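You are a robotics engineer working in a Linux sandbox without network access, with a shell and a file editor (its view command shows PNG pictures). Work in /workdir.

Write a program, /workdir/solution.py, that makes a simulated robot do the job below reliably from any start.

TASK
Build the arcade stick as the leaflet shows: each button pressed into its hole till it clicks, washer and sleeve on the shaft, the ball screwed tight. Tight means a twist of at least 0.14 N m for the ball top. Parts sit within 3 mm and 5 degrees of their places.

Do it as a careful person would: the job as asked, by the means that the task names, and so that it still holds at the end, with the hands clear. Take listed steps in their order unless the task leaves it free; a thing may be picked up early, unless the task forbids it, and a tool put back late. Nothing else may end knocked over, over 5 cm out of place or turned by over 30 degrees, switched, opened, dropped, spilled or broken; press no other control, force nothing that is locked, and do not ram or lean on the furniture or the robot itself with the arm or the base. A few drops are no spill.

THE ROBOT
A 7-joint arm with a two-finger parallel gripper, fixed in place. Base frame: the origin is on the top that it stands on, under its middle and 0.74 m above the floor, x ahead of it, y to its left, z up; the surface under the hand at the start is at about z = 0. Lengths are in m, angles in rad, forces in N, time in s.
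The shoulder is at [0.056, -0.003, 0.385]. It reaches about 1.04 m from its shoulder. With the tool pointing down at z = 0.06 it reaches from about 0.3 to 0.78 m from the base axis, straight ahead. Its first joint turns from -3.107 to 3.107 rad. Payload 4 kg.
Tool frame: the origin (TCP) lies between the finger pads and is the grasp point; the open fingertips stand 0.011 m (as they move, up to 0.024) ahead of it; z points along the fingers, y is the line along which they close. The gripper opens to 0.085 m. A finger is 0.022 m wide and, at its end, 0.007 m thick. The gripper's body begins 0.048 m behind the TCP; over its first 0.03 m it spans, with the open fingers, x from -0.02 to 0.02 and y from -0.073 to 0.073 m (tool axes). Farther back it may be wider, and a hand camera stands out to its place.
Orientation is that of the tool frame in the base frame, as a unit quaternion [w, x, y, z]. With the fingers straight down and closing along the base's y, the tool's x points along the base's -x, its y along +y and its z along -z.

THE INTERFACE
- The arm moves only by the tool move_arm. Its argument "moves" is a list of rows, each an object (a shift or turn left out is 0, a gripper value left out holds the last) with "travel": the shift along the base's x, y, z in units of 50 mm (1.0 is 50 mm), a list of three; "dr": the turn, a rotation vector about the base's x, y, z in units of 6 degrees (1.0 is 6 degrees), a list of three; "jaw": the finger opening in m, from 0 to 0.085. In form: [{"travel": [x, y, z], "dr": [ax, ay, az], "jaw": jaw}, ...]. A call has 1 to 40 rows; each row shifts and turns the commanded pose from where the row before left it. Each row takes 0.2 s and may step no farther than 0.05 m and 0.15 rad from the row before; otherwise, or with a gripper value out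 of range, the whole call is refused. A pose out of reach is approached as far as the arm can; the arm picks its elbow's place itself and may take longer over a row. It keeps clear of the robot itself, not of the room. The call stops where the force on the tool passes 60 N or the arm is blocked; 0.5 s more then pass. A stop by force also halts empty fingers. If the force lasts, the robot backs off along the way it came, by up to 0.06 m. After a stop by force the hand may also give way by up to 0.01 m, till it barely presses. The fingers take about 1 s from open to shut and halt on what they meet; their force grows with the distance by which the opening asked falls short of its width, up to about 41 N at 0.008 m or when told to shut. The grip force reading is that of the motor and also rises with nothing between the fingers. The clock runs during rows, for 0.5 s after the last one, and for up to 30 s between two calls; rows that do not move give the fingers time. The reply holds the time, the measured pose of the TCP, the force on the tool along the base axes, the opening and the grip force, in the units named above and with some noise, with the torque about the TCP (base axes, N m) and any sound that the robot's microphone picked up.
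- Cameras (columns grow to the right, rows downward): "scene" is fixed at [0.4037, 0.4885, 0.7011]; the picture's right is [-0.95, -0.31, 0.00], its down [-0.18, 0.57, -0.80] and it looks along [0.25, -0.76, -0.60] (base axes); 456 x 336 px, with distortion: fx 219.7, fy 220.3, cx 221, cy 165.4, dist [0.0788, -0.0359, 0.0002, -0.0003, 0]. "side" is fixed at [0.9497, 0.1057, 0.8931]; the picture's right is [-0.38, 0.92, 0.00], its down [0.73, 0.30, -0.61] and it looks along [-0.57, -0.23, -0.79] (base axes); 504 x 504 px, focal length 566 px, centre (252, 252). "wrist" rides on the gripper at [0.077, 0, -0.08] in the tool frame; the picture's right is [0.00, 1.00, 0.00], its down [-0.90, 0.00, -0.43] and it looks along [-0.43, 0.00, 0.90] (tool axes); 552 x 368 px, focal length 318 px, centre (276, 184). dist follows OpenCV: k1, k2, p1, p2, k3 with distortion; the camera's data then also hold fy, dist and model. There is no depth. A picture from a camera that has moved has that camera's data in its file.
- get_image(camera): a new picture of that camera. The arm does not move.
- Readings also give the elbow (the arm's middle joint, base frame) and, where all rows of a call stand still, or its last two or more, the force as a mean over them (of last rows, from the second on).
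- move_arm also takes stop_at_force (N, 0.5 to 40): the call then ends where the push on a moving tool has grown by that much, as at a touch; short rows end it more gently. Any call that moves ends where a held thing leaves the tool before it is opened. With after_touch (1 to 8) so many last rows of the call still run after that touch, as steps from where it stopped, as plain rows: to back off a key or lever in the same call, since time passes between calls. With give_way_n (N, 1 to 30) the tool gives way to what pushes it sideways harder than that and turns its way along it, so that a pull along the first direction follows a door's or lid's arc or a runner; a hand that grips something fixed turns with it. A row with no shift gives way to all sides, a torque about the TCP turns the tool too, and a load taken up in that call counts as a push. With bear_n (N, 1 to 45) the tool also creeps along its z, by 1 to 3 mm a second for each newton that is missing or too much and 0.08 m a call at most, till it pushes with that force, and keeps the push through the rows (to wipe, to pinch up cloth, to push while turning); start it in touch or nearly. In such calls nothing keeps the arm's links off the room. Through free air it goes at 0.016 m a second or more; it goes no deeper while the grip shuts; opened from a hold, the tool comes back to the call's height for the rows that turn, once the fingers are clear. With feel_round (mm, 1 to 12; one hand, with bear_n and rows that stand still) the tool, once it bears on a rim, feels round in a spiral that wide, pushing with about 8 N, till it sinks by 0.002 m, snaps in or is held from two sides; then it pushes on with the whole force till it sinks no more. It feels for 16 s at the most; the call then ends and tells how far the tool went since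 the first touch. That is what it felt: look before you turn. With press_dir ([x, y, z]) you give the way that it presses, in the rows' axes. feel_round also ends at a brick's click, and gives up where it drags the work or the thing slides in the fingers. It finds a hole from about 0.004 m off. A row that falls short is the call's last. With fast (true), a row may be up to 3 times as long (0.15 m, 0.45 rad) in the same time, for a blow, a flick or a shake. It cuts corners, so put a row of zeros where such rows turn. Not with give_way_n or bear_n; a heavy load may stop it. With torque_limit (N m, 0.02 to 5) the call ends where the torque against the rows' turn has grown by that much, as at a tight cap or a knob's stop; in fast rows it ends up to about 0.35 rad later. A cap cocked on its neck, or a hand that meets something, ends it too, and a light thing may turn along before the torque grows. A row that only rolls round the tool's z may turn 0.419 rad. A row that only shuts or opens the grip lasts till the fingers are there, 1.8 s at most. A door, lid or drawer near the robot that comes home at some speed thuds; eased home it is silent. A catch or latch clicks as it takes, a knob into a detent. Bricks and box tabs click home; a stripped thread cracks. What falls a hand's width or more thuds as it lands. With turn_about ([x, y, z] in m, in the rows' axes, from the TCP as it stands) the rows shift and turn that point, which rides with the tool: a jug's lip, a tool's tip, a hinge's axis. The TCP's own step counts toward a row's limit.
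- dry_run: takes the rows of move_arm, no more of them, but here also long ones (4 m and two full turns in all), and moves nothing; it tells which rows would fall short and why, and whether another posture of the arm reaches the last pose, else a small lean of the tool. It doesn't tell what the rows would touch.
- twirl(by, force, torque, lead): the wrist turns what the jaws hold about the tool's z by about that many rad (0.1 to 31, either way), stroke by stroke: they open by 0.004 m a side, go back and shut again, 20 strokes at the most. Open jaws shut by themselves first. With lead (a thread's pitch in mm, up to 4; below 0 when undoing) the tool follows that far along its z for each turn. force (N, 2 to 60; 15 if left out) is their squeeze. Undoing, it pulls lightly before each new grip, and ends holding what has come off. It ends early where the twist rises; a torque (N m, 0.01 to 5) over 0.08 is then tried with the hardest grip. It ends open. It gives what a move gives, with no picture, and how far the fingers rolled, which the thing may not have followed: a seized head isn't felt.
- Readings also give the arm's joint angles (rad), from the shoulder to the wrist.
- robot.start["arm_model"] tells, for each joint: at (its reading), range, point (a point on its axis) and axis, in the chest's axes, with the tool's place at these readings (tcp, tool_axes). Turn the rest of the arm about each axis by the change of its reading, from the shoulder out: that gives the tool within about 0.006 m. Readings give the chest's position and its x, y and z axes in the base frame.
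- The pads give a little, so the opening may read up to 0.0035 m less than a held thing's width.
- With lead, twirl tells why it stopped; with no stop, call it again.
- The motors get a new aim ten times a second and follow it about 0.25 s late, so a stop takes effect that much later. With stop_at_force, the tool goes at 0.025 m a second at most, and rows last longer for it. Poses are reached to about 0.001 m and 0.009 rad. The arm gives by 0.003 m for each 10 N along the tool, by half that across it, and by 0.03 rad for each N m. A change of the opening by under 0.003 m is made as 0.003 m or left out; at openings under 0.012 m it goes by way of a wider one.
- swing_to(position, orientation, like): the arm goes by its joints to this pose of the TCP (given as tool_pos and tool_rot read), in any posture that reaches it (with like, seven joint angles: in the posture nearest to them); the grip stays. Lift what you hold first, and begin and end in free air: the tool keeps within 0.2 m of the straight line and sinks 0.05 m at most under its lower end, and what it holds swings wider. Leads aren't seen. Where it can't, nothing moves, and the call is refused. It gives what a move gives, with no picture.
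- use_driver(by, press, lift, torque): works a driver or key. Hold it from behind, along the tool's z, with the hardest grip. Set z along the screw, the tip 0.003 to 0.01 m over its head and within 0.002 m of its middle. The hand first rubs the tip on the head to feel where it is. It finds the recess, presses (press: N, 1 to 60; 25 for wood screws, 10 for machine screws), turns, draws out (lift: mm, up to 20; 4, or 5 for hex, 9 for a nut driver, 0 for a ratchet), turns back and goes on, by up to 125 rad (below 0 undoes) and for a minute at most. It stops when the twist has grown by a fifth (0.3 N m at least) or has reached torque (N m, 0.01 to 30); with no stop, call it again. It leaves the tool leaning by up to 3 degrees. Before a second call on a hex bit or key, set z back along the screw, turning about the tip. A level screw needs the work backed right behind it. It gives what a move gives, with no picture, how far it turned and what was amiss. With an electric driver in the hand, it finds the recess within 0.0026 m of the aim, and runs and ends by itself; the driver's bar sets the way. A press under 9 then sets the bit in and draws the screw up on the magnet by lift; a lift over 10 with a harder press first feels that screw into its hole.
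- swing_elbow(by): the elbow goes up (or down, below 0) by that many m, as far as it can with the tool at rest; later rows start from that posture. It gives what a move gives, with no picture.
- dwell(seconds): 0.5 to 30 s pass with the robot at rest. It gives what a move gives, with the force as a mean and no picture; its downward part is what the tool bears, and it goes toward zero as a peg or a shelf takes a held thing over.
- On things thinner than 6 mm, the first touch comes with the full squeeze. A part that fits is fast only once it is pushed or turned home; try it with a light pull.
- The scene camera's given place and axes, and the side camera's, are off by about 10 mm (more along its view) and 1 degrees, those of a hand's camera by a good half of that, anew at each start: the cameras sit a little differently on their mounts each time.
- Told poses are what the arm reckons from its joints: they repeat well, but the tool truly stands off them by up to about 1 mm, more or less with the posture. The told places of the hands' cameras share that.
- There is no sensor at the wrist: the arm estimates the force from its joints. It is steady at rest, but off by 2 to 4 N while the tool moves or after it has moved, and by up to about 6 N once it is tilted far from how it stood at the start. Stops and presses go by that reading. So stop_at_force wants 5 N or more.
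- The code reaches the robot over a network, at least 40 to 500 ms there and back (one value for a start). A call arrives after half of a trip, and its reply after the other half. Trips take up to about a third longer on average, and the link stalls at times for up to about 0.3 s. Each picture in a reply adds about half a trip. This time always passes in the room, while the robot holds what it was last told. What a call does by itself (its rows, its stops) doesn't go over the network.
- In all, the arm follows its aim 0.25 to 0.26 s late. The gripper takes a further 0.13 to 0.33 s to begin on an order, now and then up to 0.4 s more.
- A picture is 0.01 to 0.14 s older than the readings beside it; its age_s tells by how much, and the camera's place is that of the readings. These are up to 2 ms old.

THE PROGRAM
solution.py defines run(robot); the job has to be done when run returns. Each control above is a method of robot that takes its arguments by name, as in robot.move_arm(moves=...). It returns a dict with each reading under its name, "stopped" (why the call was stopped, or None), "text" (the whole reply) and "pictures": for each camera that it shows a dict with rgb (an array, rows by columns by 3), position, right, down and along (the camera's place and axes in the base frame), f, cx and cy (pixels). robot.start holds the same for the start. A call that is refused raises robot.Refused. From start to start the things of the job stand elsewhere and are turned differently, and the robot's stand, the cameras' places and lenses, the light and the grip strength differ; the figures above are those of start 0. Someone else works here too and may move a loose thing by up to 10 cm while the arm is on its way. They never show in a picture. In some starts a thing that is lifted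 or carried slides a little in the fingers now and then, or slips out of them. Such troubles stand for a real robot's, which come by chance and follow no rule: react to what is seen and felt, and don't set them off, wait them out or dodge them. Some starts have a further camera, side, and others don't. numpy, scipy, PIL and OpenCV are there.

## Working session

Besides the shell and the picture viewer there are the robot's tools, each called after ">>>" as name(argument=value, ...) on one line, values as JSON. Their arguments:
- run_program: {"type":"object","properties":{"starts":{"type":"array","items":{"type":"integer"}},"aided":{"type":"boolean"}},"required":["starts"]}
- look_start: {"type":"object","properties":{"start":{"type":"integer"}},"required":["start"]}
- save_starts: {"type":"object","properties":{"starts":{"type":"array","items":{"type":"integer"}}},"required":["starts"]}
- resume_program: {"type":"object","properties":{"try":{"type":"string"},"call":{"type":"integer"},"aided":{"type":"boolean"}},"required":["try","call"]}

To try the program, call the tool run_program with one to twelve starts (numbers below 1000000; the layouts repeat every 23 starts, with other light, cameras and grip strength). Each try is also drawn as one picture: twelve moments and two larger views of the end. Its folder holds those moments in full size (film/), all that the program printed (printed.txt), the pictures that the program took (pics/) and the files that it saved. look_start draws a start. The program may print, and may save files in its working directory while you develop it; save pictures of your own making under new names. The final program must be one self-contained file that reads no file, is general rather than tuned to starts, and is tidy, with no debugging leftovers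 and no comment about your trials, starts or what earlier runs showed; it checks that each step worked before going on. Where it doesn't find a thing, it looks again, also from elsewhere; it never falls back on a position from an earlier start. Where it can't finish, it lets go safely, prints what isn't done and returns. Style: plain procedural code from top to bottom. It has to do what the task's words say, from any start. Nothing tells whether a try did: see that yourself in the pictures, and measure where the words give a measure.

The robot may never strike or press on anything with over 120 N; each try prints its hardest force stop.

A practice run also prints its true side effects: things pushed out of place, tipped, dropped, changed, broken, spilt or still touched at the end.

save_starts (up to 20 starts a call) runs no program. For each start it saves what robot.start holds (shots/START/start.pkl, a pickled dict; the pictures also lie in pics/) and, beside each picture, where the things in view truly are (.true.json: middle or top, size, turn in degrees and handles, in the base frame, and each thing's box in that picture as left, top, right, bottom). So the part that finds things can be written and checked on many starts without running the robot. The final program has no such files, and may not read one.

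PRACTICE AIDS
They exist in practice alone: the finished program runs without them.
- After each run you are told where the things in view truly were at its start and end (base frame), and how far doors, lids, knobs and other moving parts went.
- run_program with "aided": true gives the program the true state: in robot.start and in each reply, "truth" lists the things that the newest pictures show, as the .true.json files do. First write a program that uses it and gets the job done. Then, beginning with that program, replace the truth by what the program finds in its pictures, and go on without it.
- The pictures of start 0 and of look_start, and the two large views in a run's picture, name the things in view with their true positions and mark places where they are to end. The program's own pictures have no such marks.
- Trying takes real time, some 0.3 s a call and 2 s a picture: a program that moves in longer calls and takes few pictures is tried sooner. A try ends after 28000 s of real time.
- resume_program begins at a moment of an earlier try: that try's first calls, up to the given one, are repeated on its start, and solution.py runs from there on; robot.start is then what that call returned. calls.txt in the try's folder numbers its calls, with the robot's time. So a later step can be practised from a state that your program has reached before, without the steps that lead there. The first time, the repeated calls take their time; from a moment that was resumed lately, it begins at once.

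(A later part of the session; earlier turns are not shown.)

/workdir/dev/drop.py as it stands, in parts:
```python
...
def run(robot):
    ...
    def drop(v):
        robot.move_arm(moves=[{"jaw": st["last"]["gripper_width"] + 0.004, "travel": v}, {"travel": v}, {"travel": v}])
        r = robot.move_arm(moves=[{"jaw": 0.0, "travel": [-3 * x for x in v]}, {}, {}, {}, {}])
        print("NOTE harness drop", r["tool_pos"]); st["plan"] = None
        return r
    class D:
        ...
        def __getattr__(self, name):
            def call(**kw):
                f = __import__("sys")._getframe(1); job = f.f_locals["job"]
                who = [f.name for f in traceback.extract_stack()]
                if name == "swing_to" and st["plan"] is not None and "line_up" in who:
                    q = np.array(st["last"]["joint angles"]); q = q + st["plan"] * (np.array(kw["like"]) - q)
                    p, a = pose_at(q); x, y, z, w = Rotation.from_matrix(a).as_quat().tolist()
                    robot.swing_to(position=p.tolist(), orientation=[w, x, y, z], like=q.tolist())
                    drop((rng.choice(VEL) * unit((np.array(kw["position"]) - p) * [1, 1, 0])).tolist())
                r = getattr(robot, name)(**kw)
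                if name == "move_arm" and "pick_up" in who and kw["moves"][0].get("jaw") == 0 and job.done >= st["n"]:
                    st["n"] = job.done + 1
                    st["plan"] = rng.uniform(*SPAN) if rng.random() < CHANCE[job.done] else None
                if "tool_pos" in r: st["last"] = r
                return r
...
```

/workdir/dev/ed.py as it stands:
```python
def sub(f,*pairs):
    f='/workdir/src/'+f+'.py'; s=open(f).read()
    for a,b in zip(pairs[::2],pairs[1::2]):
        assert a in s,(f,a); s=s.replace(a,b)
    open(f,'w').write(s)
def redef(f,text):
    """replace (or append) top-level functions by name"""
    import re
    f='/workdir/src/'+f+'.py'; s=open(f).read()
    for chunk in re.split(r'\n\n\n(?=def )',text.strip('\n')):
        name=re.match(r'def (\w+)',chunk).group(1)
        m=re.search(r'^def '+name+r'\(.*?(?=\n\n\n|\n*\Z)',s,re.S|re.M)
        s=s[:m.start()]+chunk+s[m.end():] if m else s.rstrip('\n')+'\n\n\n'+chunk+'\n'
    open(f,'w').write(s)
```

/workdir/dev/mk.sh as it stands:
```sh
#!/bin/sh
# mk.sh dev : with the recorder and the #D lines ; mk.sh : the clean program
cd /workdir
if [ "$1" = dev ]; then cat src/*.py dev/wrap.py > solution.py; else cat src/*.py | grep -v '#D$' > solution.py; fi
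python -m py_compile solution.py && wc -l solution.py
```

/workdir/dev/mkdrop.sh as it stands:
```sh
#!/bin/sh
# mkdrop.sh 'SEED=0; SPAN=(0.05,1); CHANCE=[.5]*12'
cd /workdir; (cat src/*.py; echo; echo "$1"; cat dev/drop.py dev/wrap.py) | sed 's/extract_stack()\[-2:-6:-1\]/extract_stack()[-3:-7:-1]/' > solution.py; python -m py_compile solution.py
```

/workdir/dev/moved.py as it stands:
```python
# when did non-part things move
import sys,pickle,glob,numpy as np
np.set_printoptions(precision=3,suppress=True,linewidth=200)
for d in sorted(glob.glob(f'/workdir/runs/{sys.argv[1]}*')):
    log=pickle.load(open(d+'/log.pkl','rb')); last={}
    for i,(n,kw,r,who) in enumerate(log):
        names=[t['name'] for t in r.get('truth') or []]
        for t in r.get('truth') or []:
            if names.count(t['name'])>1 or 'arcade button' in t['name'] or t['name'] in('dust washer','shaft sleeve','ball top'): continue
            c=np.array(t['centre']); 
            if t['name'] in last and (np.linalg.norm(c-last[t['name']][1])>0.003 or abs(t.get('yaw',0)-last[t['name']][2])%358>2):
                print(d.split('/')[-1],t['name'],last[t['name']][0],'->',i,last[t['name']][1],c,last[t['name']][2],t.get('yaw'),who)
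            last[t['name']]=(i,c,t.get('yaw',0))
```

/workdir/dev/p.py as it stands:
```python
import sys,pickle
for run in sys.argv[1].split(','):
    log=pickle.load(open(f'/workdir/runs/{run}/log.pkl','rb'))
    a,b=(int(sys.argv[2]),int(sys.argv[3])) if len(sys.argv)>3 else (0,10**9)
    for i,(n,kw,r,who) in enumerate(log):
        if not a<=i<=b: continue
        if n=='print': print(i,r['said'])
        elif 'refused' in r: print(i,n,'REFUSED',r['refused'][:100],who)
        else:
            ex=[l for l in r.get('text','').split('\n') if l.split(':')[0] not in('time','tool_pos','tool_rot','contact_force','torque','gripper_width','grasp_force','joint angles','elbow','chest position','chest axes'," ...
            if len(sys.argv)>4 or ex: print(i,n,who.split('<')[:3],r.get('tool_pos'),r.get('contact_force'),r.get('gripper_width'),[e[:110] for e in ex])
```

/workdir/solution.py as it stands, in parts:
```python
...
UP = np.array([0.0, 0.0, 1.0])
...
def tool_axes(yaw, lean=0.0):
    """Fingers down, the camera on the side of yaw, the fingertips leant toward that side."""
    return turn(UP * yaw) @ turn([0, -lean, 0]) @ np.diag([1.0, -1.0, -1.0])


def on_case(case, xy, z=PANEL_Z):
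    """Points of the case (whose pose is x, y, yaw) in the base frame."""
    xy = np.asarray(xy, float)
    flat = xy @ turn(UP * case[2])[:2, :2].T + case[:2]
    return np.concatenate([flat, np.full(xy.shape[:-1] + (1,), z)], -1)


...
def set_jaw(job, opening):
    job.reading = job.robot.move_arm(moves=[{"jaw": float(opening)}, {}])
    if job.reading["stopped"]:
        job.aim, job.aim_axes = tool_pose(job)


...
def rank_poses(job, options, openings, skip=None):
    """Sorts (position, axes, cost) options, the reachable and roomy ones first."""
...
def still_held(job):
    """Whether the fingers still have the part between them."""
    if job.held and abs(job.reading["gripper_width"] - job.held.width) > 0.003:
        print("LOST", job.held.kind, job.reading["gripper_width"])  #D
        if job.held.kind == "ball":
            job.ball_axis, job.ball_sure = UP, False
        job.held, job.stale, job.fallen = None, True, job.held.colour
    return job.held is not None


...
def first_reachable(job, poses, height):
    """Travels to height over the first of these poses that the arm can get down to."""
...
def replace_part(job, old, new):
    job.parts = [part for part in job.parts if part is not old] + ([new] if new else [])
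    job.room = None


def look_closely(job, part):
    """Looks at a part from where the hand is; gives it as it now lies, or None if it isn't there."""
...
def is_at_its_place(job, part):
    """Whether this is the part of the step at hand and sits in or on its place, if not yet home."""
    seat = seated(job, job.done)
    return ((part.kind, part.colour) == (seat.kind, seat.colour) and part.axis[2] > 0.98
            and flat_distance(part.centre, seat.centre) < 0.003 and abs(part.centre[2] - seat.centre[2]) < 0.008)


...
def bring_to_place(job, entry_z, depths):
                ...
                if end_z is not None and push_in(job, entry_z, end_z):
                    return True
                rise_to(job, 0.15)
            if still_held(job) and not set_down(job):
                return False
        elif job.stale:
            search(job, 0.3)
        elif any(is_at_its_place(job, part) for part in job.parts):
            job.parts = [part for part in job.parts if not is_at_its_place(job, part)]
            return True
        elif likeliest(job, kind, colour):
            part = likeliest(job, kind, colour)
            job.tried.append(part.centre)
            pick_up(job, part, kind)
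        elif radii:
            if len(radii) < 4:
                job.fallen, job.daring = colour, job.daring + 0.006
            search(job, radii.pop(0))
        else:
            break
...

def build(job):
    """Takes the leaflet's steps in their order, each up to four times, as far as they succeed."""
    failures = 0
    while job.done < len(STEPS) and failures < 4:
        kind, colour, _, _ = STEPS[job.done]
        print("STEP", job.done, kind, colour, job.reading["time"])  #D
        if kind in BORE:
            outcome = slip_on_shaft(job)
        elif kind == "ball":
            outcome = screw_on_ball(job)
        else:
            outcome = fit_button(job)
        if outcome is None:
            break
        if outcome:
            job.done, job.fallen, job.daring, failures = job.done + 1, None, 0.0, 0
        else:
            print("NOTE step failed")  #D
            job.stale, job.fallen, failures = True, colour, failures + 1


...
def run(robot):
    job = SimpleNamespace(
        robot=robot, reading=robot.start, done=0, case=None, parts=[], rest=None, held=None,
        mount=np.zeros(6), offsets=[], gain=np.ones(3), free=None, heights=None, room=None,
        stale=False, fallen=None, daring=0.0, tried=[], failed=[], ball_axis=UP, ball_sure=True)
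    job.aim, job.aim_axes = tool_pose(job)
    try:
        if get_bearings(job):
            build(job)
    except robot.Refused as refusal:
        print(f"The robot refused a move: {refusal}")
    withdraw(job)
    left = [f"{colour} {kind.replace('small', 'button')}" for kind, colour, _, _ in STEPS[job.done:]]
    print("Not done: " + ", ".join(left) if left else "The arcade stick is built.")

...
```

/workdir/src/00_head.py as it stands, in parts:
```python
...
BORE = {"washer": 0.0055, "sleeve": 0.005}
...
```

>>> run_program(starts=[13,15,17,19,20], aided=true)

```text
start 13: the program ran to its end; ended at 1677 s after 719 calls; force stops 0; side effects: none; picture: runs/029_start13/film.png
truly, at the start (base frame, m): arcade stick case middle [0.539, -0.247, 0.047], turned 178.0 degrees; dust washer middle [0.776, -0.374, 0.016], turned -78.0 degrees; shaft sleeve middle [0.732, -0.21, 0.012], turned 119.0 degrees; red arcade button middle [0.465, -0.077, 0.014], turned -100.0 degrees; yellow arcade button middle [0.683, -0.399, 0.014], turned -66.0 degrees; green arcade button middle [0.33, -0.128, 0.014], turned 175.0 degrees; blue arcade button middle [0.45, -0.398, 0.014], turned -106.0 degrees; blue arcade button middle [0.252, -0.386, 0.014], turned 103.0 degrees; green arcade button middle [0.564, -0.026, 0.014], turned 40.0 degrees; yellow arcade button middle [0.325, -0.21, 0.014], turned -25.0 degrees; red arcade button middle [0.661, -0.081, 0.014], turned -149.0 degrees; small arcade button middle [0.245, -0.244, 0.014], turned 50.0 degrees; ball top middle [0.655, -0.012, 0.016], turned -95.0 degrees; black lotion pump middle [0.183, -0.315, 0.111], slid to -0.0 (shut 0.0, open 0.006); teal cover middle [0.2, -0.22, 0.014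], turned -90.0 degrees; black lotion top middle [0.183, -0.32, 0.053], turned 90.0 degrees
truly, at the end (base frame, m): arcade stick case middle [0.539, -0.247, 0.047], turned 178.0 degrees; dust washer middle [0.628, -0.247, 0.058], turned -107.0 degrees; shaft sleeve middle [0.627, -0.246, 0.071], turned 90.0 degrees; red arcade button middle [0.437, -0.217, 0.051], turned -84.0 degrees; yellow arcade button middle [0.476, -0.224, 0.051], turned 114.0 degrees; green arcade button middle [0.516, -0.226, 0.051], turned -88.0 degrees; blue arcade button middle [0.557, -0.212, 0.051], turned 77.0 degrees; blue arcade button middle [0.435, -0.261, 0.051], turned 87.0 degrees; green arcade button middle [0.475, -0.268, 0.051], turned 31.0 degrees; yellow arcade button middle [0.515, -0.27, 0.051], turned -1.0 degrees; red arcade button middle [0.555, -0.256, 0.051], turned -86.0 degrees; small arcade button middle [0.553, -0.314, 0.051], turned 23.0 degrees; ball top middle [0.628, -0.247, 0.1], turned -146.0 degrees; washer rest middle [0.776, -0.374, 0.007], turned -78.0 degrees; arcade stick leaflet middle [0.525, -0.539, 0.133], turned 180.0 degrees
truly, parts that move: black lotion pump slides from 0 (shut) to 6 (open) mm: -0 at the start, -0 to -0 on the way, -0 at the end; red mist button slides from 0 (shut) to 5 (open) mm: -0 at the start, -0 to -0 on the way, -0 at the end; teal mist button slides from 0 (shut) to 5 (open) mm: -0 at the start, -0 to -0 on the way, -0 at the end
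The arcade stick is built.

start 15: the program ran to its end; ended at 2090 s after 850 calls; force stops 0; side effects: none; picture: runs/029_start15/film.png
truly, at the start (base frame, m): arcade stick case middle [0.475, -0.205, 0.047], turned 180.0 degrees; dust washer middle [0.703, -0.24, 0.016], turned -103.0 degrees; shaft sleeve middle [0.832, -0.231, 0.012], turned -112.0 degrees; red arcade button middle [0.519, 0.006, 0.014], turned -140.0 degrees; yellow arcade button middle [0.576, -0.348, 0.014], turned 138.0 degrees; green arcade button middle [0.387, 0.025, 0.014], turned -131.0 degrees; blue arcade button middle [0.206, -0.357, 0.014], turned 7.0 degrees; blue arcade button middle [0.4, -0.034, 0.014], turned -2.0 degrees; green arcade button middle [0.75, -0.121, 0.014], turned -27.0 degrees; yellow arcade button middle [0.255, -0.296, 0.014], turned 133.0 degrees; red arcade button middle [0.289, -0.183, 0.014], turned -127.0 degrees; small arcade button middle [0.233, -0.229, 0.014], turned -20.0 degrees; ball top middle [0.676, 0.012, 0.016], turned -132.0 degrees
truly, at the end (base frame, m): arcade stick case middle [0.475, -0.205, 0.047], turned -180.0 degrees; dust washer middle [0.563, -0.201, 0.058], turned -28.0 degrees; shaft sleeve middle [0.563, -0.201, 0.071], turned 83.0 degrees; red arcade button middle [0.491, -0.213, 0.051], turned -137.0 degrees; yellow arcade button middle [0.451, -0.229, 0.051], turned 34.0 degrees; green arcade button middle [0.451, -0.185, 0.051], turned 10.0 degrees; blue arcade button middle [0.371, -0.223, 0.051], turned -30.0 degrees; blue arcade button middle [0.491, -0.169, 0.051], turned -9.0 degrees; green arcade button middle [0.411, -0.229, 0.051], turned -60.0 degrees; yellow arcade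 button middle [0.411, -0.185, 0.051], turned 107.0 degrees; red arcade button middle [0.371, -0.179, 0.051], turned -171.0 degrees; small arcade button middle [0.491, -0.271, 0.051], turned 57.0 degrees; ball top middle [0.563, -0.201, 0.1], turned -122.0 degrees; washer rest middle [0.7, -0.241, 0.007], turned -104.0 degrees; arcade stick leaflet middle [0.497, -0.496, 0.133], turned -179.0 degrees
truly, parts that move: red mist button slides from 0 (shut) to 5 (open) mm: -0 at the start, -0 to -0 on the way, -0 at the end; black lotion pump slides from 0 (shut) to 6 (open) mm: -0 at the start, -0 to -0 on the way, -0 at the end; teal mist button slides from 0 (shut) to 5 (open) mm: -0 at the start, -0 to -0 on the way, -0 at the end; long pump slides from 0 (shut) to 20 (open) mm: -0 at the start, -0 to -0 on the way, -0 at the end
The arcade stick is built.

start 17: the program ran to its end; ended at 1259 s after 620 calls; force stops 0; side effects: none; picture: runs/029_start17/film.png
truly, at the start (base frame, m): arcade stick case middle [0.416, -0.224, 0.047], turned 179.0 degrees; dust washer middle [0.642, -0.264, 0.016], turned -89.0 degrees; shaft sleeve middle [0.583, -0.041, 0.012], turned 48.0 degrees; red arcade button middle [0.401, -0.032, 0.014], turned -34.0 degrees; yellow arcade button middle [0.643, -0.347, 0.014], turned 84.0 degrees; green arcade button middle [0.315, -0.358, 0.014], turned -90.0 degrees; blue arcade button middle [0.202, -0.26, 0.014], turned 41.0 degrees; blue arcade button middle [0.197, -0.199, 0.014], turned 111.0 degrees; green arcade button middle [0.743, -0.256, 0.014], turned 102.0 degrees; yellow arcade button middle [0.328, 0.023, 0.014], turned 134.0 degrees; red arcade button middle [0.29, -0.063,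 0.014], turned 143.0 degrees; small arcade button middle [0.164, -0.423, 0.014], turned -1.0 degrees; ball top middle [0.715, -0.125, 0.016], turned -36.0 degrees
truly, at the end (base frame, m): arcade stick case middle [0.419, -0.226, 0.047], turned 179.0 degrees; dust washer middle [0.507, -0.224, 0.058], turned -91.0 degrees; shaft sleeve middle [0.513, -0.023, 0.012], turned 50.0 degrees; red arcade button middle [0.316, -0.197, 0.051], turned -47.0 degrees; yellow arcade button middle [0.394, -0.249, 0.051], turned 15.0 degrees; green arcade button middle [0.396, -0.205, 0.051], turned -118.0 degrees; blue arcade button middle [0.436, -0.19, 0.051], turned -21.0 degrees; blue arcade button middle [0.315, -0.241, 0.051], turned -146.0 degrees; green arcade button middle [0.355, -0.248, 0.051], turned 154.0 degrees; yellow arcade button middle [0.356, -0.204, 0.051], turned 119.0 degrees; red arcade button middle [0.435, -0.234, 0.051], turned -122.0 degrees; small arcade button middle [0.433, -0.292, 0.051], turned -110.0 degrees; ball top middle [0.715, -0.125, 0.016], turned -36.0 degrees; arcade stick leaflet middle [0.425, -0.489, 0.133], turned 180.0 degrees
truly, parts that move: black lotion pump slides from 0 (shut) to 6 (open) mm: -0 at the start, -0 to -0 on the way, -0 at the end; red mist button slides from 0 (shut) to 5 (open) mm: -0 at the start, -0 to -0 on the way, -0 at the end; teal mist button slides from 0 (shut) to 5 (open) mm: -0 at the start, -0 to -0 on the way, -0 at the end; long pump slides from 0 (shut) to 20 (open) mm: -0 at the start, -0 to -0 on the way, -0 at the end
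Not done: black washer, red sleeve, red ball

start 19: the program ran to its end; ended at 1461 s after 665 calls; force stops 0; side effects: none; picture: runs/029_start19/film.png
truly, at the start (base frame, m): arcade stick case middle [0.485, -0.25, 0.047], turned -179.0 degrees; dust washer middle [0.681, -0.366, 0.016], turned -98.0 degrees; shaft sleeve middle [0.713, -0.295, 0.012], turned 40.0 degrees; red arcade button middle [0.297, -0.41, 0.014], turned 104.0 degrees; yellow arcade button middle [0.787, -0.351, 0.014], turned 167.0 degrees; green arcade button middle [0.22, -0.436, 0.014], turned 52.0 degrees; blue arcade button middle [0.47, -0.396, 0.014], turned 95.0 degrees; blue arcade button middle [0.355, -0.045, 0.014], turned -114.0 degrees; green arcade button middle [0.695, -0.247, 0.014], turned -46.0 degrees; yellow arcade button middle [0.248, -0.307, 0.014], turned 80.0 degrees; red arcade button middle [0.259, -0.186, 0.014], turned -109.0 degrees; small arcade button middle [0.462, -0.098, 0.014], turned 142.0 degrees; ball top middle [0.69, -0.118, 0.016], turned 126.0 degrees; black lotion pump middle [0.133, -0.315, 0.111], slid to -0.0 (shut 0.0, open 0.006); black lotion top middle [0.133, -0.32, 0.053], turned 90.0 degrees; teal cover middle [0.15, -0.22, 0.014], turned -90.0 degrees
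truly, at the end (base frame, m): arcade stick case middle [0.485, -0.25, 0.047], turned -179.0 degrees; dust washer middle [0.573, -0.244, 0.058], turned -90.0 degrees; shaft sleeve middle [0.572, -0.243, 0.071], turned -89.0 degrees; red arcade button middle [0.501, -0.257, 0.051], turned 21.0 degrees; yellow arcade button middle [0.42, -0.231, 0.051], turned 71.0 degrees; green arcade button middle [0.421, -0.275, 0.051], turned 119.0 degrees; blue arcade button middle [0.381, -0.27, 0.051], turned 134.0 degrees; blue arcade button middle [0.5, -0.213, 0.051], turned -171.0 degrees; green arcade button middle [0.46, -0.23, 0.051], turned 1.0 degrees; yellow arcade button middle [0.461, -0.274, 0.051], turned 97.0 degrees; red arcade button middle [0.38, -0.226, 0.051], turned -148.0 degrees; small arcade button middle [0.502, -0.315, 0.051], turned -56.0 degrees; ball top middle [0.573, -0.244, 0.1], turned -147.0 degrees; washer rest middle [0.681, -0.366, 0.007], turned -98.0 degrees; arcade stick leaflet middle [0.469, -0.544, 0.133], turned 180.0 degrees
truly, parts that move: black lotion pump slides from 0 (shut) to 6 (open) mm: -0 at the start, -0 to -0 on the way, -0 at the end; red mist button slides from 0 (shut) to 5 (open) mm: -0 at the start, -0 to -0 on the way, -0 at the end; teal mist button slides from 0 (shut) to 5 (open) mm: -0 at the start, -0 to -0 on the way, -0 at the end; long pump slides from 0 (shut) to 20 (open) mm: -0 at the start, -0 to -0 on the way, -0 at the end
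The arcade stick is built.

start 20: the program ran to its end; ended at 2346 s after 986 calls; force stops 0; side effects: stick ball on the floor; picture: runs/029_start20/film.png
truly, at the start (base frame, m): arcade stick case middle [0.477, 0.232, 0.047], turned -41.0 degrees; dust washer middle [0.698, 0.312, 0.016], turned -48.0 degrees; shaft sleeve middle [0.631, 0.41, 0.012], turned 37.0 degrees; red arcade button middle [0.362, 0.021, 0.014], turned -66.0 degrees; yellow arcade button middle [0.79, 0.212, 0.014], turned -73.0 degrees; green arcade button middle [0.35, 0.112, 0.014], turned 76.0 degrees; blue arcade button middle [0.431, 0.006, 0.014], turned -153.0 degrees; blue arcade button middle [0.243, 0.27, 0.014], turned -115.0 degrees; green arcade button middle [0.567, 0.015, 0.014], turned -40.0 degrees; yellow arcade button middle [0.662, 0.146, 0.014], turned -94.0 degrees; red arcade button middle [0.54, -0.087, 0.014], turned -108.0 degrees; small arcade button middle [0.511, -0.028, 0.014], turned -117.0 degrees; ball top middle [0.74, 0.413, 0.016], turned 142.0 degrees
truly, at the end (base frame, m): arcade stick case middle [0.477, 0.232, 0.047], turned -41.0 degrees; dust washer middle [0.407, 0.286, 0.058], turned 158.0 degrees; shaft sleeve middle [0.408, 0.287, 0.071], turned 15.0 degrees; red arcade button middle [0.539, 0.144, 0.051], turned -74.0 degrees; yellow arcade button middle [0.513, 0.175, 0.051], turned 84.0 degrees; green arcade button middle [0.482, 0.201, 0.051], turned 72.0 degrees; blue arcade button middle [0.442, 0.215, 0.051], turned -47.0 degrees; blue arcade button middle [0.568, 0.177, 0.051], turned 151.0 degrees; green arcade button middle [0.541, 0.208, 0.051], turned 131.0 degrees; yellow arcade button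 middle [0.511, 0.234, 0.051], turned 119.0 degrees; red arcade button middle [0.47, 0.248, 0.051], turned 143.0 degrees; small arcade button middle [0.508, 0.292, 0.051], turned -103.0 degrees; ball top middle [0.092, 0.993, -0.723], turned 179.0 degrees; arcade stick leaflet middle [0.81, 0.026, 0.133], turned -135.0 degrees; washer rest middle [0.698, 0.312, 0.007], turned -48.0 degrees
truly, parts that move: black lotion pump slides from 0 (shut) to 6 (open) mm: -0 at the start, -0 to -0 on the way, -0 at the end; red mist button slides from 0 (shut) to 5 (open) mm: -0 at the start, -0 to -0 on the way, -0 at the end; teal mist button slides from 0 (shut) to 5 (open) mm: -0 at the start, -0 to -0 on the way, -0 at the end; long pump slides from 0 (shut) to 20 (open) mm: -0 at the start, -0 to -0 on the way, -0 at the end
Not done: red ball
```

```bash
cd /workdir && for r in 13 15 17 19 20; do echo == $r harness $(python dev/p.py 029_start$r | grep -c "harness") lost $(python dev/p.py 029_start$r | grep -c "LOST") parks $(python dev/p.py 029_start$r | grep -c " park "); done; echo; python dev/p.py 029_start17 | awk '/STEP 9/{f=1} f' | cut -c1-170 | head -50; echo == 20; python dev/p.py 029_start20 | awk '/STEP 11/{f=1} f' | cut -c1-170 | head -12; python dev/moved.py 029_start17 | tail -12 | cut -c1-200
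```

```text
== 13 harness 4 lost 4 parks 2
== 15 harness 5 lost 5 parks 5
== 17 harness 3 lost 4 parks 3
== 19 harness 3 lost 3 parks 3
== 20 harness 5 lost 7 parks 8

592 STEP 9 washer black 1016.0
598 grasp [-0.43  1.07 -0.    1.03  0.    1.04  0.18] lean 0.0 doubt 0.072 0.04
600 seen black washer [ 0.6422 -0.2634  0.0155] [0. 0. 1.] 0.93
602 grasp [-0.43  1.07 -0.    1.04  0.    1.03  0.52] lean 0.0 doubt 0.075 0.04
604 seen black washer [ 0.6419 -0.2634  0.0155] [0. 0. 1.] 1.08
607 seen black washer [ 0.6417 -0.2634  0.0155] [0. 0. 1.] 0.98
614 move_arm ['call', 'swing', ''] [0.5981, -0.2527, 0.1695] [1.8, 2.2, -1.0] 0.0435 ['heard: thud']
616 NOTE harness drop [0.5981, -0.2527, 0.1695]
619 LOST washer 0.0
620 NOTE no placing 132
648 grasp [-0.42  1.03 -0.    1.17  0.04  1.04  0.31] lean -0.1 doubt 0.022 0.04
650 seen black washer [ 0.589  -0.2475  0.0015] [0. 0. 1.] 0.99
653 seen black washer [ 0.5887 -0.2473  0.0015] [0. 0. 1.] 1.08
662 hold [-0.4 -0.1 22.3] ([-0.7, 0.4, 22.3], -0.1, 1.09) ([-1.5, 0.4, 24.1], -0.09, 1.14)
663 case [ 0.4147 -0.2235  3.1283  0.0552] shift [  0.3  -0.  -15.7]
666 hold [-0.7  0.4 22.3] ([0.3, 0.0, 22.3], -0.1, 1.06) ([-1.4, -0.1, 25.5], -0.04, 1.11)
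667 case [ 0.4152 -0.2237  3.1281  0.0551] shift [ 0.1  0.1 -6.6]
669 move_arm ['slide', 'lower', 'push_in'] [0.503, -0.2277, 0.0889] [1.1, -2.3, -0.7] 0.0225 ['stopped in row 28: the held thing left the tool; the commanded pose is now 
670 LOST washer 0.0225
694 on shaft washer 0.0 [-0.  0.  0.]
695 NOTE step failed
696 STEP 9 washer black 1157.7
718 on shaft washer 0.0 [-0.  0.  0.]
719 NOTE step failed
720 STEP 9 washer black 1192.0
742 on shaft washer 0.0 [-0.  0.  0.]
743 NOTE step failed
744 STEP 9 washer black 1224.1
766 on shaft washer 0.0 [-0.  0.  0.]
767 NOTE step failed
768 Not done: black washer, red sleeve, red ball
== 20
1063 STEP 11 ball red 2074.7
1068 grasp [ 0.55  1.14  0.02  1.02 -0.03  0.47  0.02] lean 0.5 doubt 0.035 0.035
1070 seen red ball [0.7397 0.4138 0.0148] [0. 0. 1.] 0.91
1071 bore 0.98 [0.25 0.2  0.95]
1074 seen red ball [0.7399 0.4138 0.0148] [0. 0. 1.] 0.87
1075 bore 0.96 [0.29 0.37 0.88]
1083 park ball lean 0.5 [-0. -0.  1.] [0.461 0.469 0.072]
1085 hold [-1.9 -0.  12.2] ([-4.0, 0.5, 12.2], 0.5, 0.6) ([-5.2, 0.3, 14.0], 0.51, 0.61)
1095 grasp [ 0.85  1.04 -0.01  1.14  0.01  0.96 -0.01] lean 0.0 doubt 0.103 0.035
1097 seen red ball [0.4648 0.4717 0.0148] [0. 0. 1.] 0.88
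1098 bore 1.07 [-0.61  0.36  0.7 ]
1101 seen red ball [0.4651 0.4717 0.0148] [0. 0. 1.] 0.8
029_start17 arcade stick case 669 -> 671 [ 0.416 -0.224  0.047] [ 0.419 -0.226  0.047] 179.0 179.0 slide<rise_to<bring_to_place<slip_on_shaft
```

```bash
cd /workdir/dev && python - <<'E'
from ed import *
sub('80_handle','''    """Whether the fingers still have the part between them."""
''','''    """Whether the fingers still have the part between them; if it is gone, they open again."""
''',
'''        if job.held.kind == "ball":
            job.ball_axis, job.ball_sure = UP, False
''','''        set_jaw(job, max(job.held.width, job.reading["gripper_width"]) + 0.006)
        if job.held.kind == "ball":
            job.ball_axis, job.ball_sure = UP, False
''',
'''            job.room = None
        else:
            set_jaw(job, grasp.width + 0.012)
''','''            job.room = None
''')
sub('90_build','''            job.parts = [part for part in job.parts if not is_at_its_place(job, part)]
            return True
''','''            job.parts = [part for part in job.parts if not is_at_its_place(job, part)]
            options = [(on_case(job.case, place, 0.12), tool_axes(yaw), 0.0) for yaw in np.arange(12) * np.pi / 6]
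            return first_reachable(job, rank_poses(job, options, [0.05]), 0.04) is not None
''')
E
cd ..; python dev/p.py 029_start20 | awk '/STEP 11/{f=1} f' | cut -c1-170 | sed -n 13,22p; grep -n "move_arm\|get_image" runs/029_start17/calls.txt | awk '$2>1090 && $2<1130' | tr '\n' ';'
dev/mk.sh dev && sed -i 's/reading=robot.start, done=0/reading=robot.start, done=9/; s/            build(job)$/            job.stale, job.fallen = True, "black"; build(job)/' solution.py
```

```text
1102 bore 0.96 [ 0.27 -0.22  0.94]
1109 move_arm ['call', 'swing', ''] [0.4649, 0.4551, 0.1313] [-0.6, 0.4, -1.5] 0.0377 ['heard: thud, thud']
1110 move_arm ['call', 'swing', ''] [0.465, 0.4551, 0.1313] [-0.5, 0.4, -1.5] 0.0 ['heard: thud']
1111 NOTE harness drop [0.465, 0.4551, 0.1313]
1113 LOST ball 0.0
1114 NOTE no placing 33
1165 grasp [ 0.48  0.74  0.26  2.41  0.38  0.42 -2.79] lean 0.5 doubt 0.014 0.035
1229 Not done: red ball
517:517 1091.2 s move_arm;519:519 1096.0 s move_arm;520:520 1096.2 s get_image;521:521 1099.9 s move_arm;522:522 1100.1 s get_image;523:523 1101.4 s move_arm;524:524 1103.7 s move_arm;525:525 1105.7 s move_arm;526:526 1107.1 s move_arm;527:527 1109.0 s move_arm;529:529 1111.7 s move_arm;530:530 1111.9 s get_image;531:531 1113.6 s move_arm;532:532 1113.8 s get_image;533:533 1115.0 s move_arm;534:534 1121.5 s move_arm;535:535 1122.7 s move_arm;536:536 1125.2 s move_arm;537:537 1125.3 s get_image;538:538 1126.7 s move_arm;540:540 1129.4 s get_image;1697 solution.py
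```

>>> resume_program(try="029_start17", call=540, aided=true)

```text
start 17: the program ran to its end; ended at 1523 s after 106 calls; force stops 0; side effects: none; picture: runs/030_start17/film.png
truly, at the start (base frame, m): arcade stick case middle [0.416, -0.224, 0.047], turned 179.0 degrees; dust washer middle [0.642, -0.264, 0.016], turned -89.0 degrees; shaft sleeve middle [0.583, -0.041, 0.012], turned 48.0 degrees; red arcade button middle [0.401, -0.032, 0.014], turned -34.0 degrees; yellow arcade button middle [0.643, -0.347, 0.014], turned 84.0 degrees; green arcade button middle [0.315, -0.358, 0.014], turned -90.0 degrees; blue arcade button middle [0.202, -0.26, 0.014], turned 41.0 degrees; blue arcade button middle [0.197, -0.199, 0.014], turned 111.0 degrees; green arcade button middle [0.743, -0.256, 0.014], turned 102.0 degrees; yellow arcade button middle [0.328, 0.023, 0.014], turned 134.0 degrees; red arcade button middle [0.29, -0.063, 0.014], turned 143.0 degrees; small arcade button middle [0.164, -0.423, 0.014], turned -1.0 degrees; ball top middle [0.715, -0.125, 0.016], turned -36.0 degrees
truly, at the end (base frame, m): arcade stick case middle [0.419, -0.226, 0.047], turned 179.0 degrees; dust washer middle [0.507, -0.224, 0.058], turned -91.0 degrees; shaft sleeve middle [0.507, -0.224, 0.071], turned 43.0 degrees; red arcade button middle [0.316, -0.197, 0.051], turned -47.0 degrees; yellow arcade button middle [0.394, -0.249, 0.051], turned 15.0 degrees; green arcade button middle [0.396, -0.205, 0.051], turned -118.0 degrees; blue arcade button middle [0.436, -0.19, 0.051], turned -21.0 degrees; blue arcade button middle [0.315, -0.241, 0.051], turned -146.0 degrees; green arcade button middle [0.354, -0.248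, 0.051], turned 154.0 degrees; yellow arcade button middle [0.356, -0.204, 0.051], turned 119.0 degrees; red arcade button middle [0.435, -0.234, 0.051], turned -122.0 degrees; small arcade button middle [0.433, -0.292, 0.051], turned -110.0 degrees; ball top middle [0.507, -0.224, 0.1], turned 8.0 degrees; washer rest middle [0.642, -0.264, 0.007], turned -89.0 degrees; arcade stick leaflet middle [0.425, -0.489, 0.133], turned 180.0 degrees; black lotion pump middle [0.083, -0.265, 0.111], slid to -0.0 (shut 0.0, open 0.006)
truly, parts that move: black lotion pump slides from 0 (shut) to 6 (open) mm: -0 at the start, -0 to -0 on the way, -0 at the end; red mist button slides from 0 (shut) to 5 (open) mm: -0 at the start, -0 to -0 on the way, -0 at the end; teal mist button slides from 0 (shut) to 5 (open) mm: -0 at the start, -0 to -0 on the way, -0 at the end; long pump slides from 0 (shut) to 20 (open) mm: -0 at the start, -0 to -0 on the way, -0 at the end
The arcade stick is built.
```

```bash
cd /workdir && python dev/p.py 030_start17 | grep -v "hold \|^[0-9]* case \|bore" | cut -c1-150
```

```text
26 STEP 9 washer black 1180.4
50 on shaft washer 0.85 [ 0.9 -0.7  0. ]
51 STEP 10 sleeve red 1223.8
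56 grasp [-0.04  0.75  0.    1.83 -0.    0.56 -0.17] lean 0.0 doubt 0.104 0.0134
58 seen red sleeve [ 0.5131 -0.0217  0.0123] [0. 0. 1.] 0.95
61 seen red sleeve [ 0.5126 -0.0224  0.0123] [0. 0. 1.] 1.05
77 pushed to 0.059 of 0.059 [2.4, -0.6, 1.5]
83 on shaft sleeve 0.93 [ 0.7 -0.1  0. ]
84 STEP 11 ball red 1262.7
89 grasp [-0.18  1.15  0.04  0.86 -0.04  1.13 -1.02] lean 0.0 doubt 0.041 0.035
91 seen red ball [ 0.715  -0.1248  0.0148] [0. 0. 1.] 0.88
95 seen red ball [ 0.7149 -0.1244  0.0148] [0. 0. 1.] 0.8
111 move_arm ['slide', 'lower', 'push_in'] [0.5071, -0.2237, 0.1163] [1.9, 1.5, -0.2] 0.0345 ['stopped in row 7: the force on the tool changed by as m
112 pushed to 0.0902 of 0.089 [1.9, 1.5, -0.2]
113 twirl ['screw_on_ball', 'build', 'run'] [0.5083, -0.2243, 0.1149] [1.1, -0.7, -2.2] 0.0513 ['fingers rolled: 6.283', 'strokes: 3']
114 twirl None [ 0.5083 -0.2243  0.1149]
115 twirl ['screw_on_ball', 'build', 'run'] [0.5076, -0.2236, 0.1145] [2.1, 0.7, -2.8] 0.0513 ['fingers rolled: 6.283', 'strokes: 3']
116 twirl None [ 0.5076 -0.2236  0.1145]
117 twirl ['screw_on_ball', 'build', 'run'] [0.5073, -0.2237, 0.1144] [0.7, 1.4, 0.0] 0.0513 ['fingers rolled: 6.283', 'strokes: 3']
118 twirl None [ 0.5073 -0.2237  0.1144]
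120 twirl ['screw_on_ball', 'build', 'run'] [0.5071, -0.2236, 0.1128] [1.6, 1.5, -1.4] 0.0513 ['fingers rolled: 6.283', 'strokes: 3']
121 twirl None [ 0.5071 -0.2236  0.1128]
122 twirl ['screw_on_ball', 'build', 'run'] [0.5076, -0.224, 0.1122] [0.8, 0.9, 1.0] 0.0513 ['fingers rolled: 6.283', 'strokes: 3']
123 twirl None [ 0.5076 -0.224   0.1122]
124 twirl ['screw_on_ball', 'build', 'run'] [0.5072, -0.224, 0.1122] [0.1, 1.7, -1.0] 0.0513 ['fingers rolled: 6.283', 'strokes: 3']
125 twirl None [ 0.5072 -0.224   0.1122]
127 twirl ['screw_on_ball', 'build', 'run'] [0.5072, -0.2242, 0.1109] [1.5, 0.4, -0.5] 0.0504 ['fingers rolled: 0.489', 'strokes: 2', 'stopped: the tw
128 twirl the twist at the wrist rose to the torque asked for [ 0.5072 -0.2242  0.1109]
134 move_arm ['slide', 'lower', 'press_on'] [0.5066, -0.2231, 0.1402] [1.8, 1.1, -1.3] 0.0 ['stopped in row 17: the force on the tool changed by as mu
135 ball proud -0.0003
138 The arcade stick is built.
```

```bash
cd /workdir; python - <<'E'
s=open('dev/drop.py').read()
a=s.index('                if name == "swing_to" and st["plan"]'); b=s.index('                r = getattr(robot, name)(**kw)')
s=s[:a]+'''                if name == "move_arm" and st["plan"] is not None and "push_in" in who:
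                    robot.move_arm(moves=[{"jaw": st["last"]["gripper_width"] + 0.004}, {}, {}])
                    if job.held.kind not in BORE: robot.move_arm(moves=[{"travel": [0, 0, 0.3]}] * 2)
                    r = robot.move_arm(moves=[{"jaw": 0.0}, {}]); st["plan"] = None; print("NOTE harness drop")
                    r["stopped"] = "the held thing left the tool"
                    return r
'''+s[b:]
open('dev/drop2.py','w').write(s)
E
sed 's/drop.py/drop2.py/' dev/mkdrop.sh > dev/mkdrop2.sh; sh dev/mkdrop2.sh 'SEED=7; SPAN=(0.0,0.9); CHANCE=[1]+[0.2]*8+[1,1,1]'
```

```text
(no output)
```

>>> run_program(starts=[21,22,2], aided=true)

```text
start 21: the program ran to its end; ended at 1392 s after 545 calls; force stops 0; side effects: none; picture: runs/031_start21/film.png
truly, at the start (base frame, m): arcade stick case middle [0.535, -0.249, 0.047], turned -179.0 degrees; dust washer middle [0.738, -0.353, 0.016], turned -94.0 degrees; shaft sleeve middle [0.85, -0.332, 0.012], turned -2.0 degrees; red arcade button middle [0.333, -0.246, 0.014], turned -56.0 degrees; yellow arcade button middle [0.832, -0.22, 0.014], turned 66.0 degrees; green arcade button middle [0.65, -0.391, 0.014], turned -137.0 degrees; blue arcade button middle [0.246, -0.278, 0.014], turned 95.0 degrees; blue arcade button middle [0.376, -0.015, 0.014], turned 160.0 degrees; green arcade button middle [0.718, -0.08, 0.014], turned 5.0 degrees; yellow arcade button middle [0.334, -0.377, 0.014], turned -135.0 degrees; red arcade button middle [0.349, -0.105, 0.014], turned -128.0 degrees; small arcade button middle [0.39, -0.455, 0.014], turned -38.0 degrees; ball top middle [0.664, -0.094, 0.016], turned -175.0 degrees; black lotion pump middle [0.183, -0.315, 0.111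], slid to -0.0 (shut 0.0, open 0.006); black lotion top middle [0.183, -0.32, 0.053], turned 90.0 degrees; red mist button middle [0.135, -0.32, 0.111], slid to -0.0 (shut 0.0, open 0.005)
truly, at the end (base frame, m): arcade stick case middle [0.535, -0.249, 0.047], turned -179.0 degrees; dust washer middle [0.623, -0.244, 0.058], turned -101.0 degrees; shaft sleeve middle [0.622, -0.244, 0.071], turned -26.0 degrees; red arcade button middle [0.43, -0.224, 0.051], turned -66.0 degrees; yellow arcade button middle [0.47, -0.23, 0.051], turned 76.0 degrees; green arcade button middle [0.471, -0.274, 0.051], turned 133.0 degrees; blue arcade button middle [0.431, -0.268, 0.051], turned 52.0 degrees; blue arcade button middle [0.55, -0.213, 0.051], turned 96.0 degrees; green arcade button middle [0.51, -0.229, 0.051], turned 40.0 degrees; yellow arcade button middle [0.511, -0.273, 0.051], turned -136.0 degrees; red arcade button middle [0.551, -0.257, 0.051], turned -143.0 degrees; small arcade button middle [0.551, -0.315, 0.051], turned 161.0 degrees; ball top middle [0.623, -0.244, 0.1], turned 85.0 degrees; washer rest middle [0.738, -0.353, 0.007], turned -94.0 degrees; arcade stick leaflet middle [0.649, -0.551, 0.133], turned -179.0 degrees
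truly, parts that move: black lotion pump slides from 0 (shut) to 6 (open) mm: -0 at the start, -0 to -0 on the way, -0 at the end; red mist button slides from 0 (shut) to 5 (open) mm: -0 at the start, -0 to -0 on the way, -0 at the end; teal mist button slides from 0 (shut) to 5 (open) mm: -0 at the start, -0 to -0 on the way, -0 at the end
The arcade stick is built.

start 22: the program ran to its end; ended at 1479 s after 635 calls; force stops 0; side effects: none; picture: runs/031_start22/film.png
truly, at the start (base frame, m): arcade stick case middle [0.518, -0.255, 0.047], turned -178.0 degrees; dust washer middle [0.718, -0.358, 0.016], turned -118.0 degrees; shaft sleeve middle [0.635, -0.407, 0.012], turned -77.0 degrees; red arcade button middle [0.457, -0.022, 0.014], turned 136.0 degrees; yellow arcade button middle [0.734, -0.222, 0.014], turned -6.0 degrees; green arcade button middle [0.286, -0.261, 0.014], turned -55.0 degrees; blue arcade button middle [0.259, -0.401, 0.014], turned -169.0 degrees; blue arcade button middle [0.531, -0.112, 0.014], turned -24.0 degrees; green arcade button middle [0.88, -0.187, 0.014], turned -140.0 degrees; yellow arcade button middle [0.355, -0.091, 0.014], turned -78.0 degrees; red arcade button middle [0.229, -0.164, 0.014], turned -82.0 degrees; small arcade button middle [0.41, -0.112, 0.014], turned -77.0 degrees; ball top middle [0.7, -0.112, 0.016], turned 120.0 degrees; arcade stick leaflet middle [0.523, -0.543, 0.133], turned 178.0 degrees; black lotion pump middle [0.183, -0.315, 0.111], slid to -0.0 (shut 0.0, open 0.006); black lotion top middle [0.183, -0.32, 0.053], turned 90.0 degrees
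truly, at the end (base frame, m): arcade stick case middle [0.518, -0.255, 0.047], turned -178.0 degrees; dust washer middle [0.605, -0.248, 0.058], turned -114.0 degrees; shaft sleeve middle [0.606, -0.248, 0.071], turned 171.0 degrees; red arcade button middle [0.413, -0.232, 0.051], turned 102.0 degrees; yellow arcade button middle [0.494, -0.279, 0.051], turned 50.0 degrees; green arcade button middle [0.493, -0.235, 0.051], turned -164.0 degrees; blue arcade button middle [0.414, -0.276, 0.051], turned -173.0 degrees; blue arcade button middle [0.533, -0.218, 0.051], turned -18.0 degrees; green arcade button middle [0.454, -0.281, 0.051], turned -148.0 degrees; yellow arcade button middle [0.453, -0.237, 0.051], turned -39.0 degrees; red arcade button middle [0.534, -0.262, 0.051], turned -59.0 degrees; small arcade button middle [0.535, -0.32, 0.051], turned -52.0 degrees; ball top middle [0.605, -0.248, 0.1], turned 35.0 degrees; washer rest middle [0.718, -0.358, 0.007], turned -118.0 degrees; arcade stick leaflet middle [0.523, -0.543, 0.133], turned 178.0 degrees; black lotion pump middle [0.183, -0.315, 0.111], slid to -0.0 (shut 0.0, open 0.006)
truly, parts that move: black lotion pump slides from 0 (shut) to 6 (open) mm: -0 at the start, -0 to -0 on the way, -0 at the end; red mist button slides from 0 (shut) to 5 (open) mm: -0 at the start, -0 to -0 on the way, -0 at the end; teal mist button slides from 0 (shut) to 5 (open) mm: -0 at the start, -0 to -0 on the way, -0 at the end; long pump slides from 0 (shut) to 20 (open) mm: -0 at the start, -0 to -0 on the way, -0 at the end
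The arcade stick is built.

start 2: the program ran to its end; ended at 1254 s after 566 calls; force stops 0; side effects: none; picture: runs/031_start2/film.png
truly, at the start (base frame, m): arcade stick case middle [0.525, -0.255, 0.047], turned -180.0 degrees; dust washer middle [0.74, -0.357, 0.016], turned -90.0 degrees; shaft sleeve middle [0.677, -0.024, 0.012], turned 2.0 degrees; red arcade button middle [0.532, -0.061, 0.014], turned -142.0 degrees; yellow arcade button middle [0.754, -0.198, 0.014], turned 96.0 degrees; green arcade button middle [0.482, -0.419, 0.014], turned -49.0 degrees; blue arcade button middle [0.234, -0.393, 0.014], turned 45.0 degrees; blue arcade button middle [0.445, -0.008, 0.014], turned -92.0 degrees; green arcade button middle [0.718, -0.266, 0.014], turned -58.0 degrees; yellow arcade button middle [0.312, -0.18, 0.014], turned 86.0 degrees; red arcade button middle [0.612, -0.091, 0.014], turned 165.0 degrees; small arcade button middle [0.324, -0.401, 0.014], turned -41.0 degrees; ball top middle [0.841, -0.41, 0.016], turned -110.0 degrees
truly, at the end (base frame, m): arcade stick case middle [0.525, -0.255, 0.047], turned 180.0 degrees; dust washer middle [0.613, -0.251, 0.058], turned -131.0 degrees; shaft sleeve middle [0.613, -0.251, 0.071], turned -9.0 degrees; red arcade button middle [0.541, -0.263, 0.051], turned -146.0 degrees; yellow arcade button middle [0.461, -0.235, 0.051], turned 112.0 degrees; green arcade button middle [0.501, -0.235, 0.051], turned 63.0 degrees; blue arcade button middle [0.421, -0.273, 0.051], turned -3.0 degrees; blue arcade button middle [0.541, -0.219, 0.051], turned -131.0 degrees; green arcade button middle [0.461, -0.279, 0.051], turned -61.0 degrees; yellow arcade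 button middle [0.501, -0.279, 0.051], turned 108.0 degrees; red arcade button middle [0.421, -0.229, 0.051], turned -161.0 degrees; small arcade button middle [0.541, -0.321, 0.051], turned -124.0 degrees; ball top middle [0.613, -0.251, 0.1], turned -42.0 degrees; washer rest middle [0.74, -0.357, 0.007], turned -90.0 degrees; arcade stick leaflet middle [0.564, -0.555, 0.133], turned -180.0 degrees
truly, parts that move: black lotion pump slides from 0 (shut) to 6 (open) mm: -0 at the start, -0 to -0 on the way, -0 at the end; red mist button slides from 0 (shut) to 5 (open) mm: -0 at the start, -0 to -0 on the way, -0 at the end; teal mist button slides from 0 (shut) to 5 (open) mm: -0 at the start, -0 to -0 on the way, -0 at the end
The arcade stick is built.
```

```bash
cd /workdir && cp -r src dev/src_v5; dev/mk.sh && awk 'length>120' solution.py | wc -l; grep -c '#D\|harness\|truth\|pickle' solution.py; python -m pyflakes solution.py 2>&1 | head; python - <<'E'
import ast,re
s=open('/workdir/solution.py').read(); t=ast.parse(s)
names=[n.name for n in t.body if isinstance(n,ast.FunctionDef)]+[x.id for n in t.body if isinstance(n,ast.Assign) for tg in n.targets for x in ast.walk(tg) if isinstance(x,ast.Name)]
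print('unused',[n for n in names if len(re.findall(r'\b'+n+r'\b',s))<2])
E
grep -n '#' solution.py | grep -v -- '-----' | cut -c1-150; md5sum solution.py
```

```text
1646 solution.py
0
0
python3.13: No module named pyflakes
unused []
15:# The arm and its hand camera.
20:HAND_BALLS = np.array(  # x, y, z and radius in the tool frame
29:# The case in its own axes, as the leaflet shows it from above.
43:# The parts as stacked cylinders (radius, from, to, measured from the foot), and their bores.
59:LOW_LEANS = (-0.66, 1.0)  # how far the hand can lean with its fingertips on the table
64:# The map of free space: its half width, its cells and the heights of its layers.
253:    job.offsets.append(picture["position"] - position - axes @ CAMERA_AT)  # from the tool's reckoning
502:    if job.fallen == "white" and not job.held:  # on the panel it shows only by being creamier
569:    if abs(centres[0, 2] - PANEL_Z - 0.004) < 0.008:  # what is sunk in a hole doesn't show
770:                if kind == "button":  # head first in a hole
804:    if fallen and 0.45 < fits[0][0] < 0.75:  # it may be leaning on something
1210:        width, middle = 2 * BUTTON[1, 0], middle - 0.013 * part.axis  # by its body, as its rim is in a hole
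1348:        goal -= 0.0033 * UP  # the fingertips have to scrape what it lies on
1356:        if still_held(job):  # white patches left on the panel are then no parts
1495:    if job.held.kind == "ball":  # its hole may not be underneath: look for it, else turn it over
cdea446a49e67916aba65767f7adcbf6  solution.py
```

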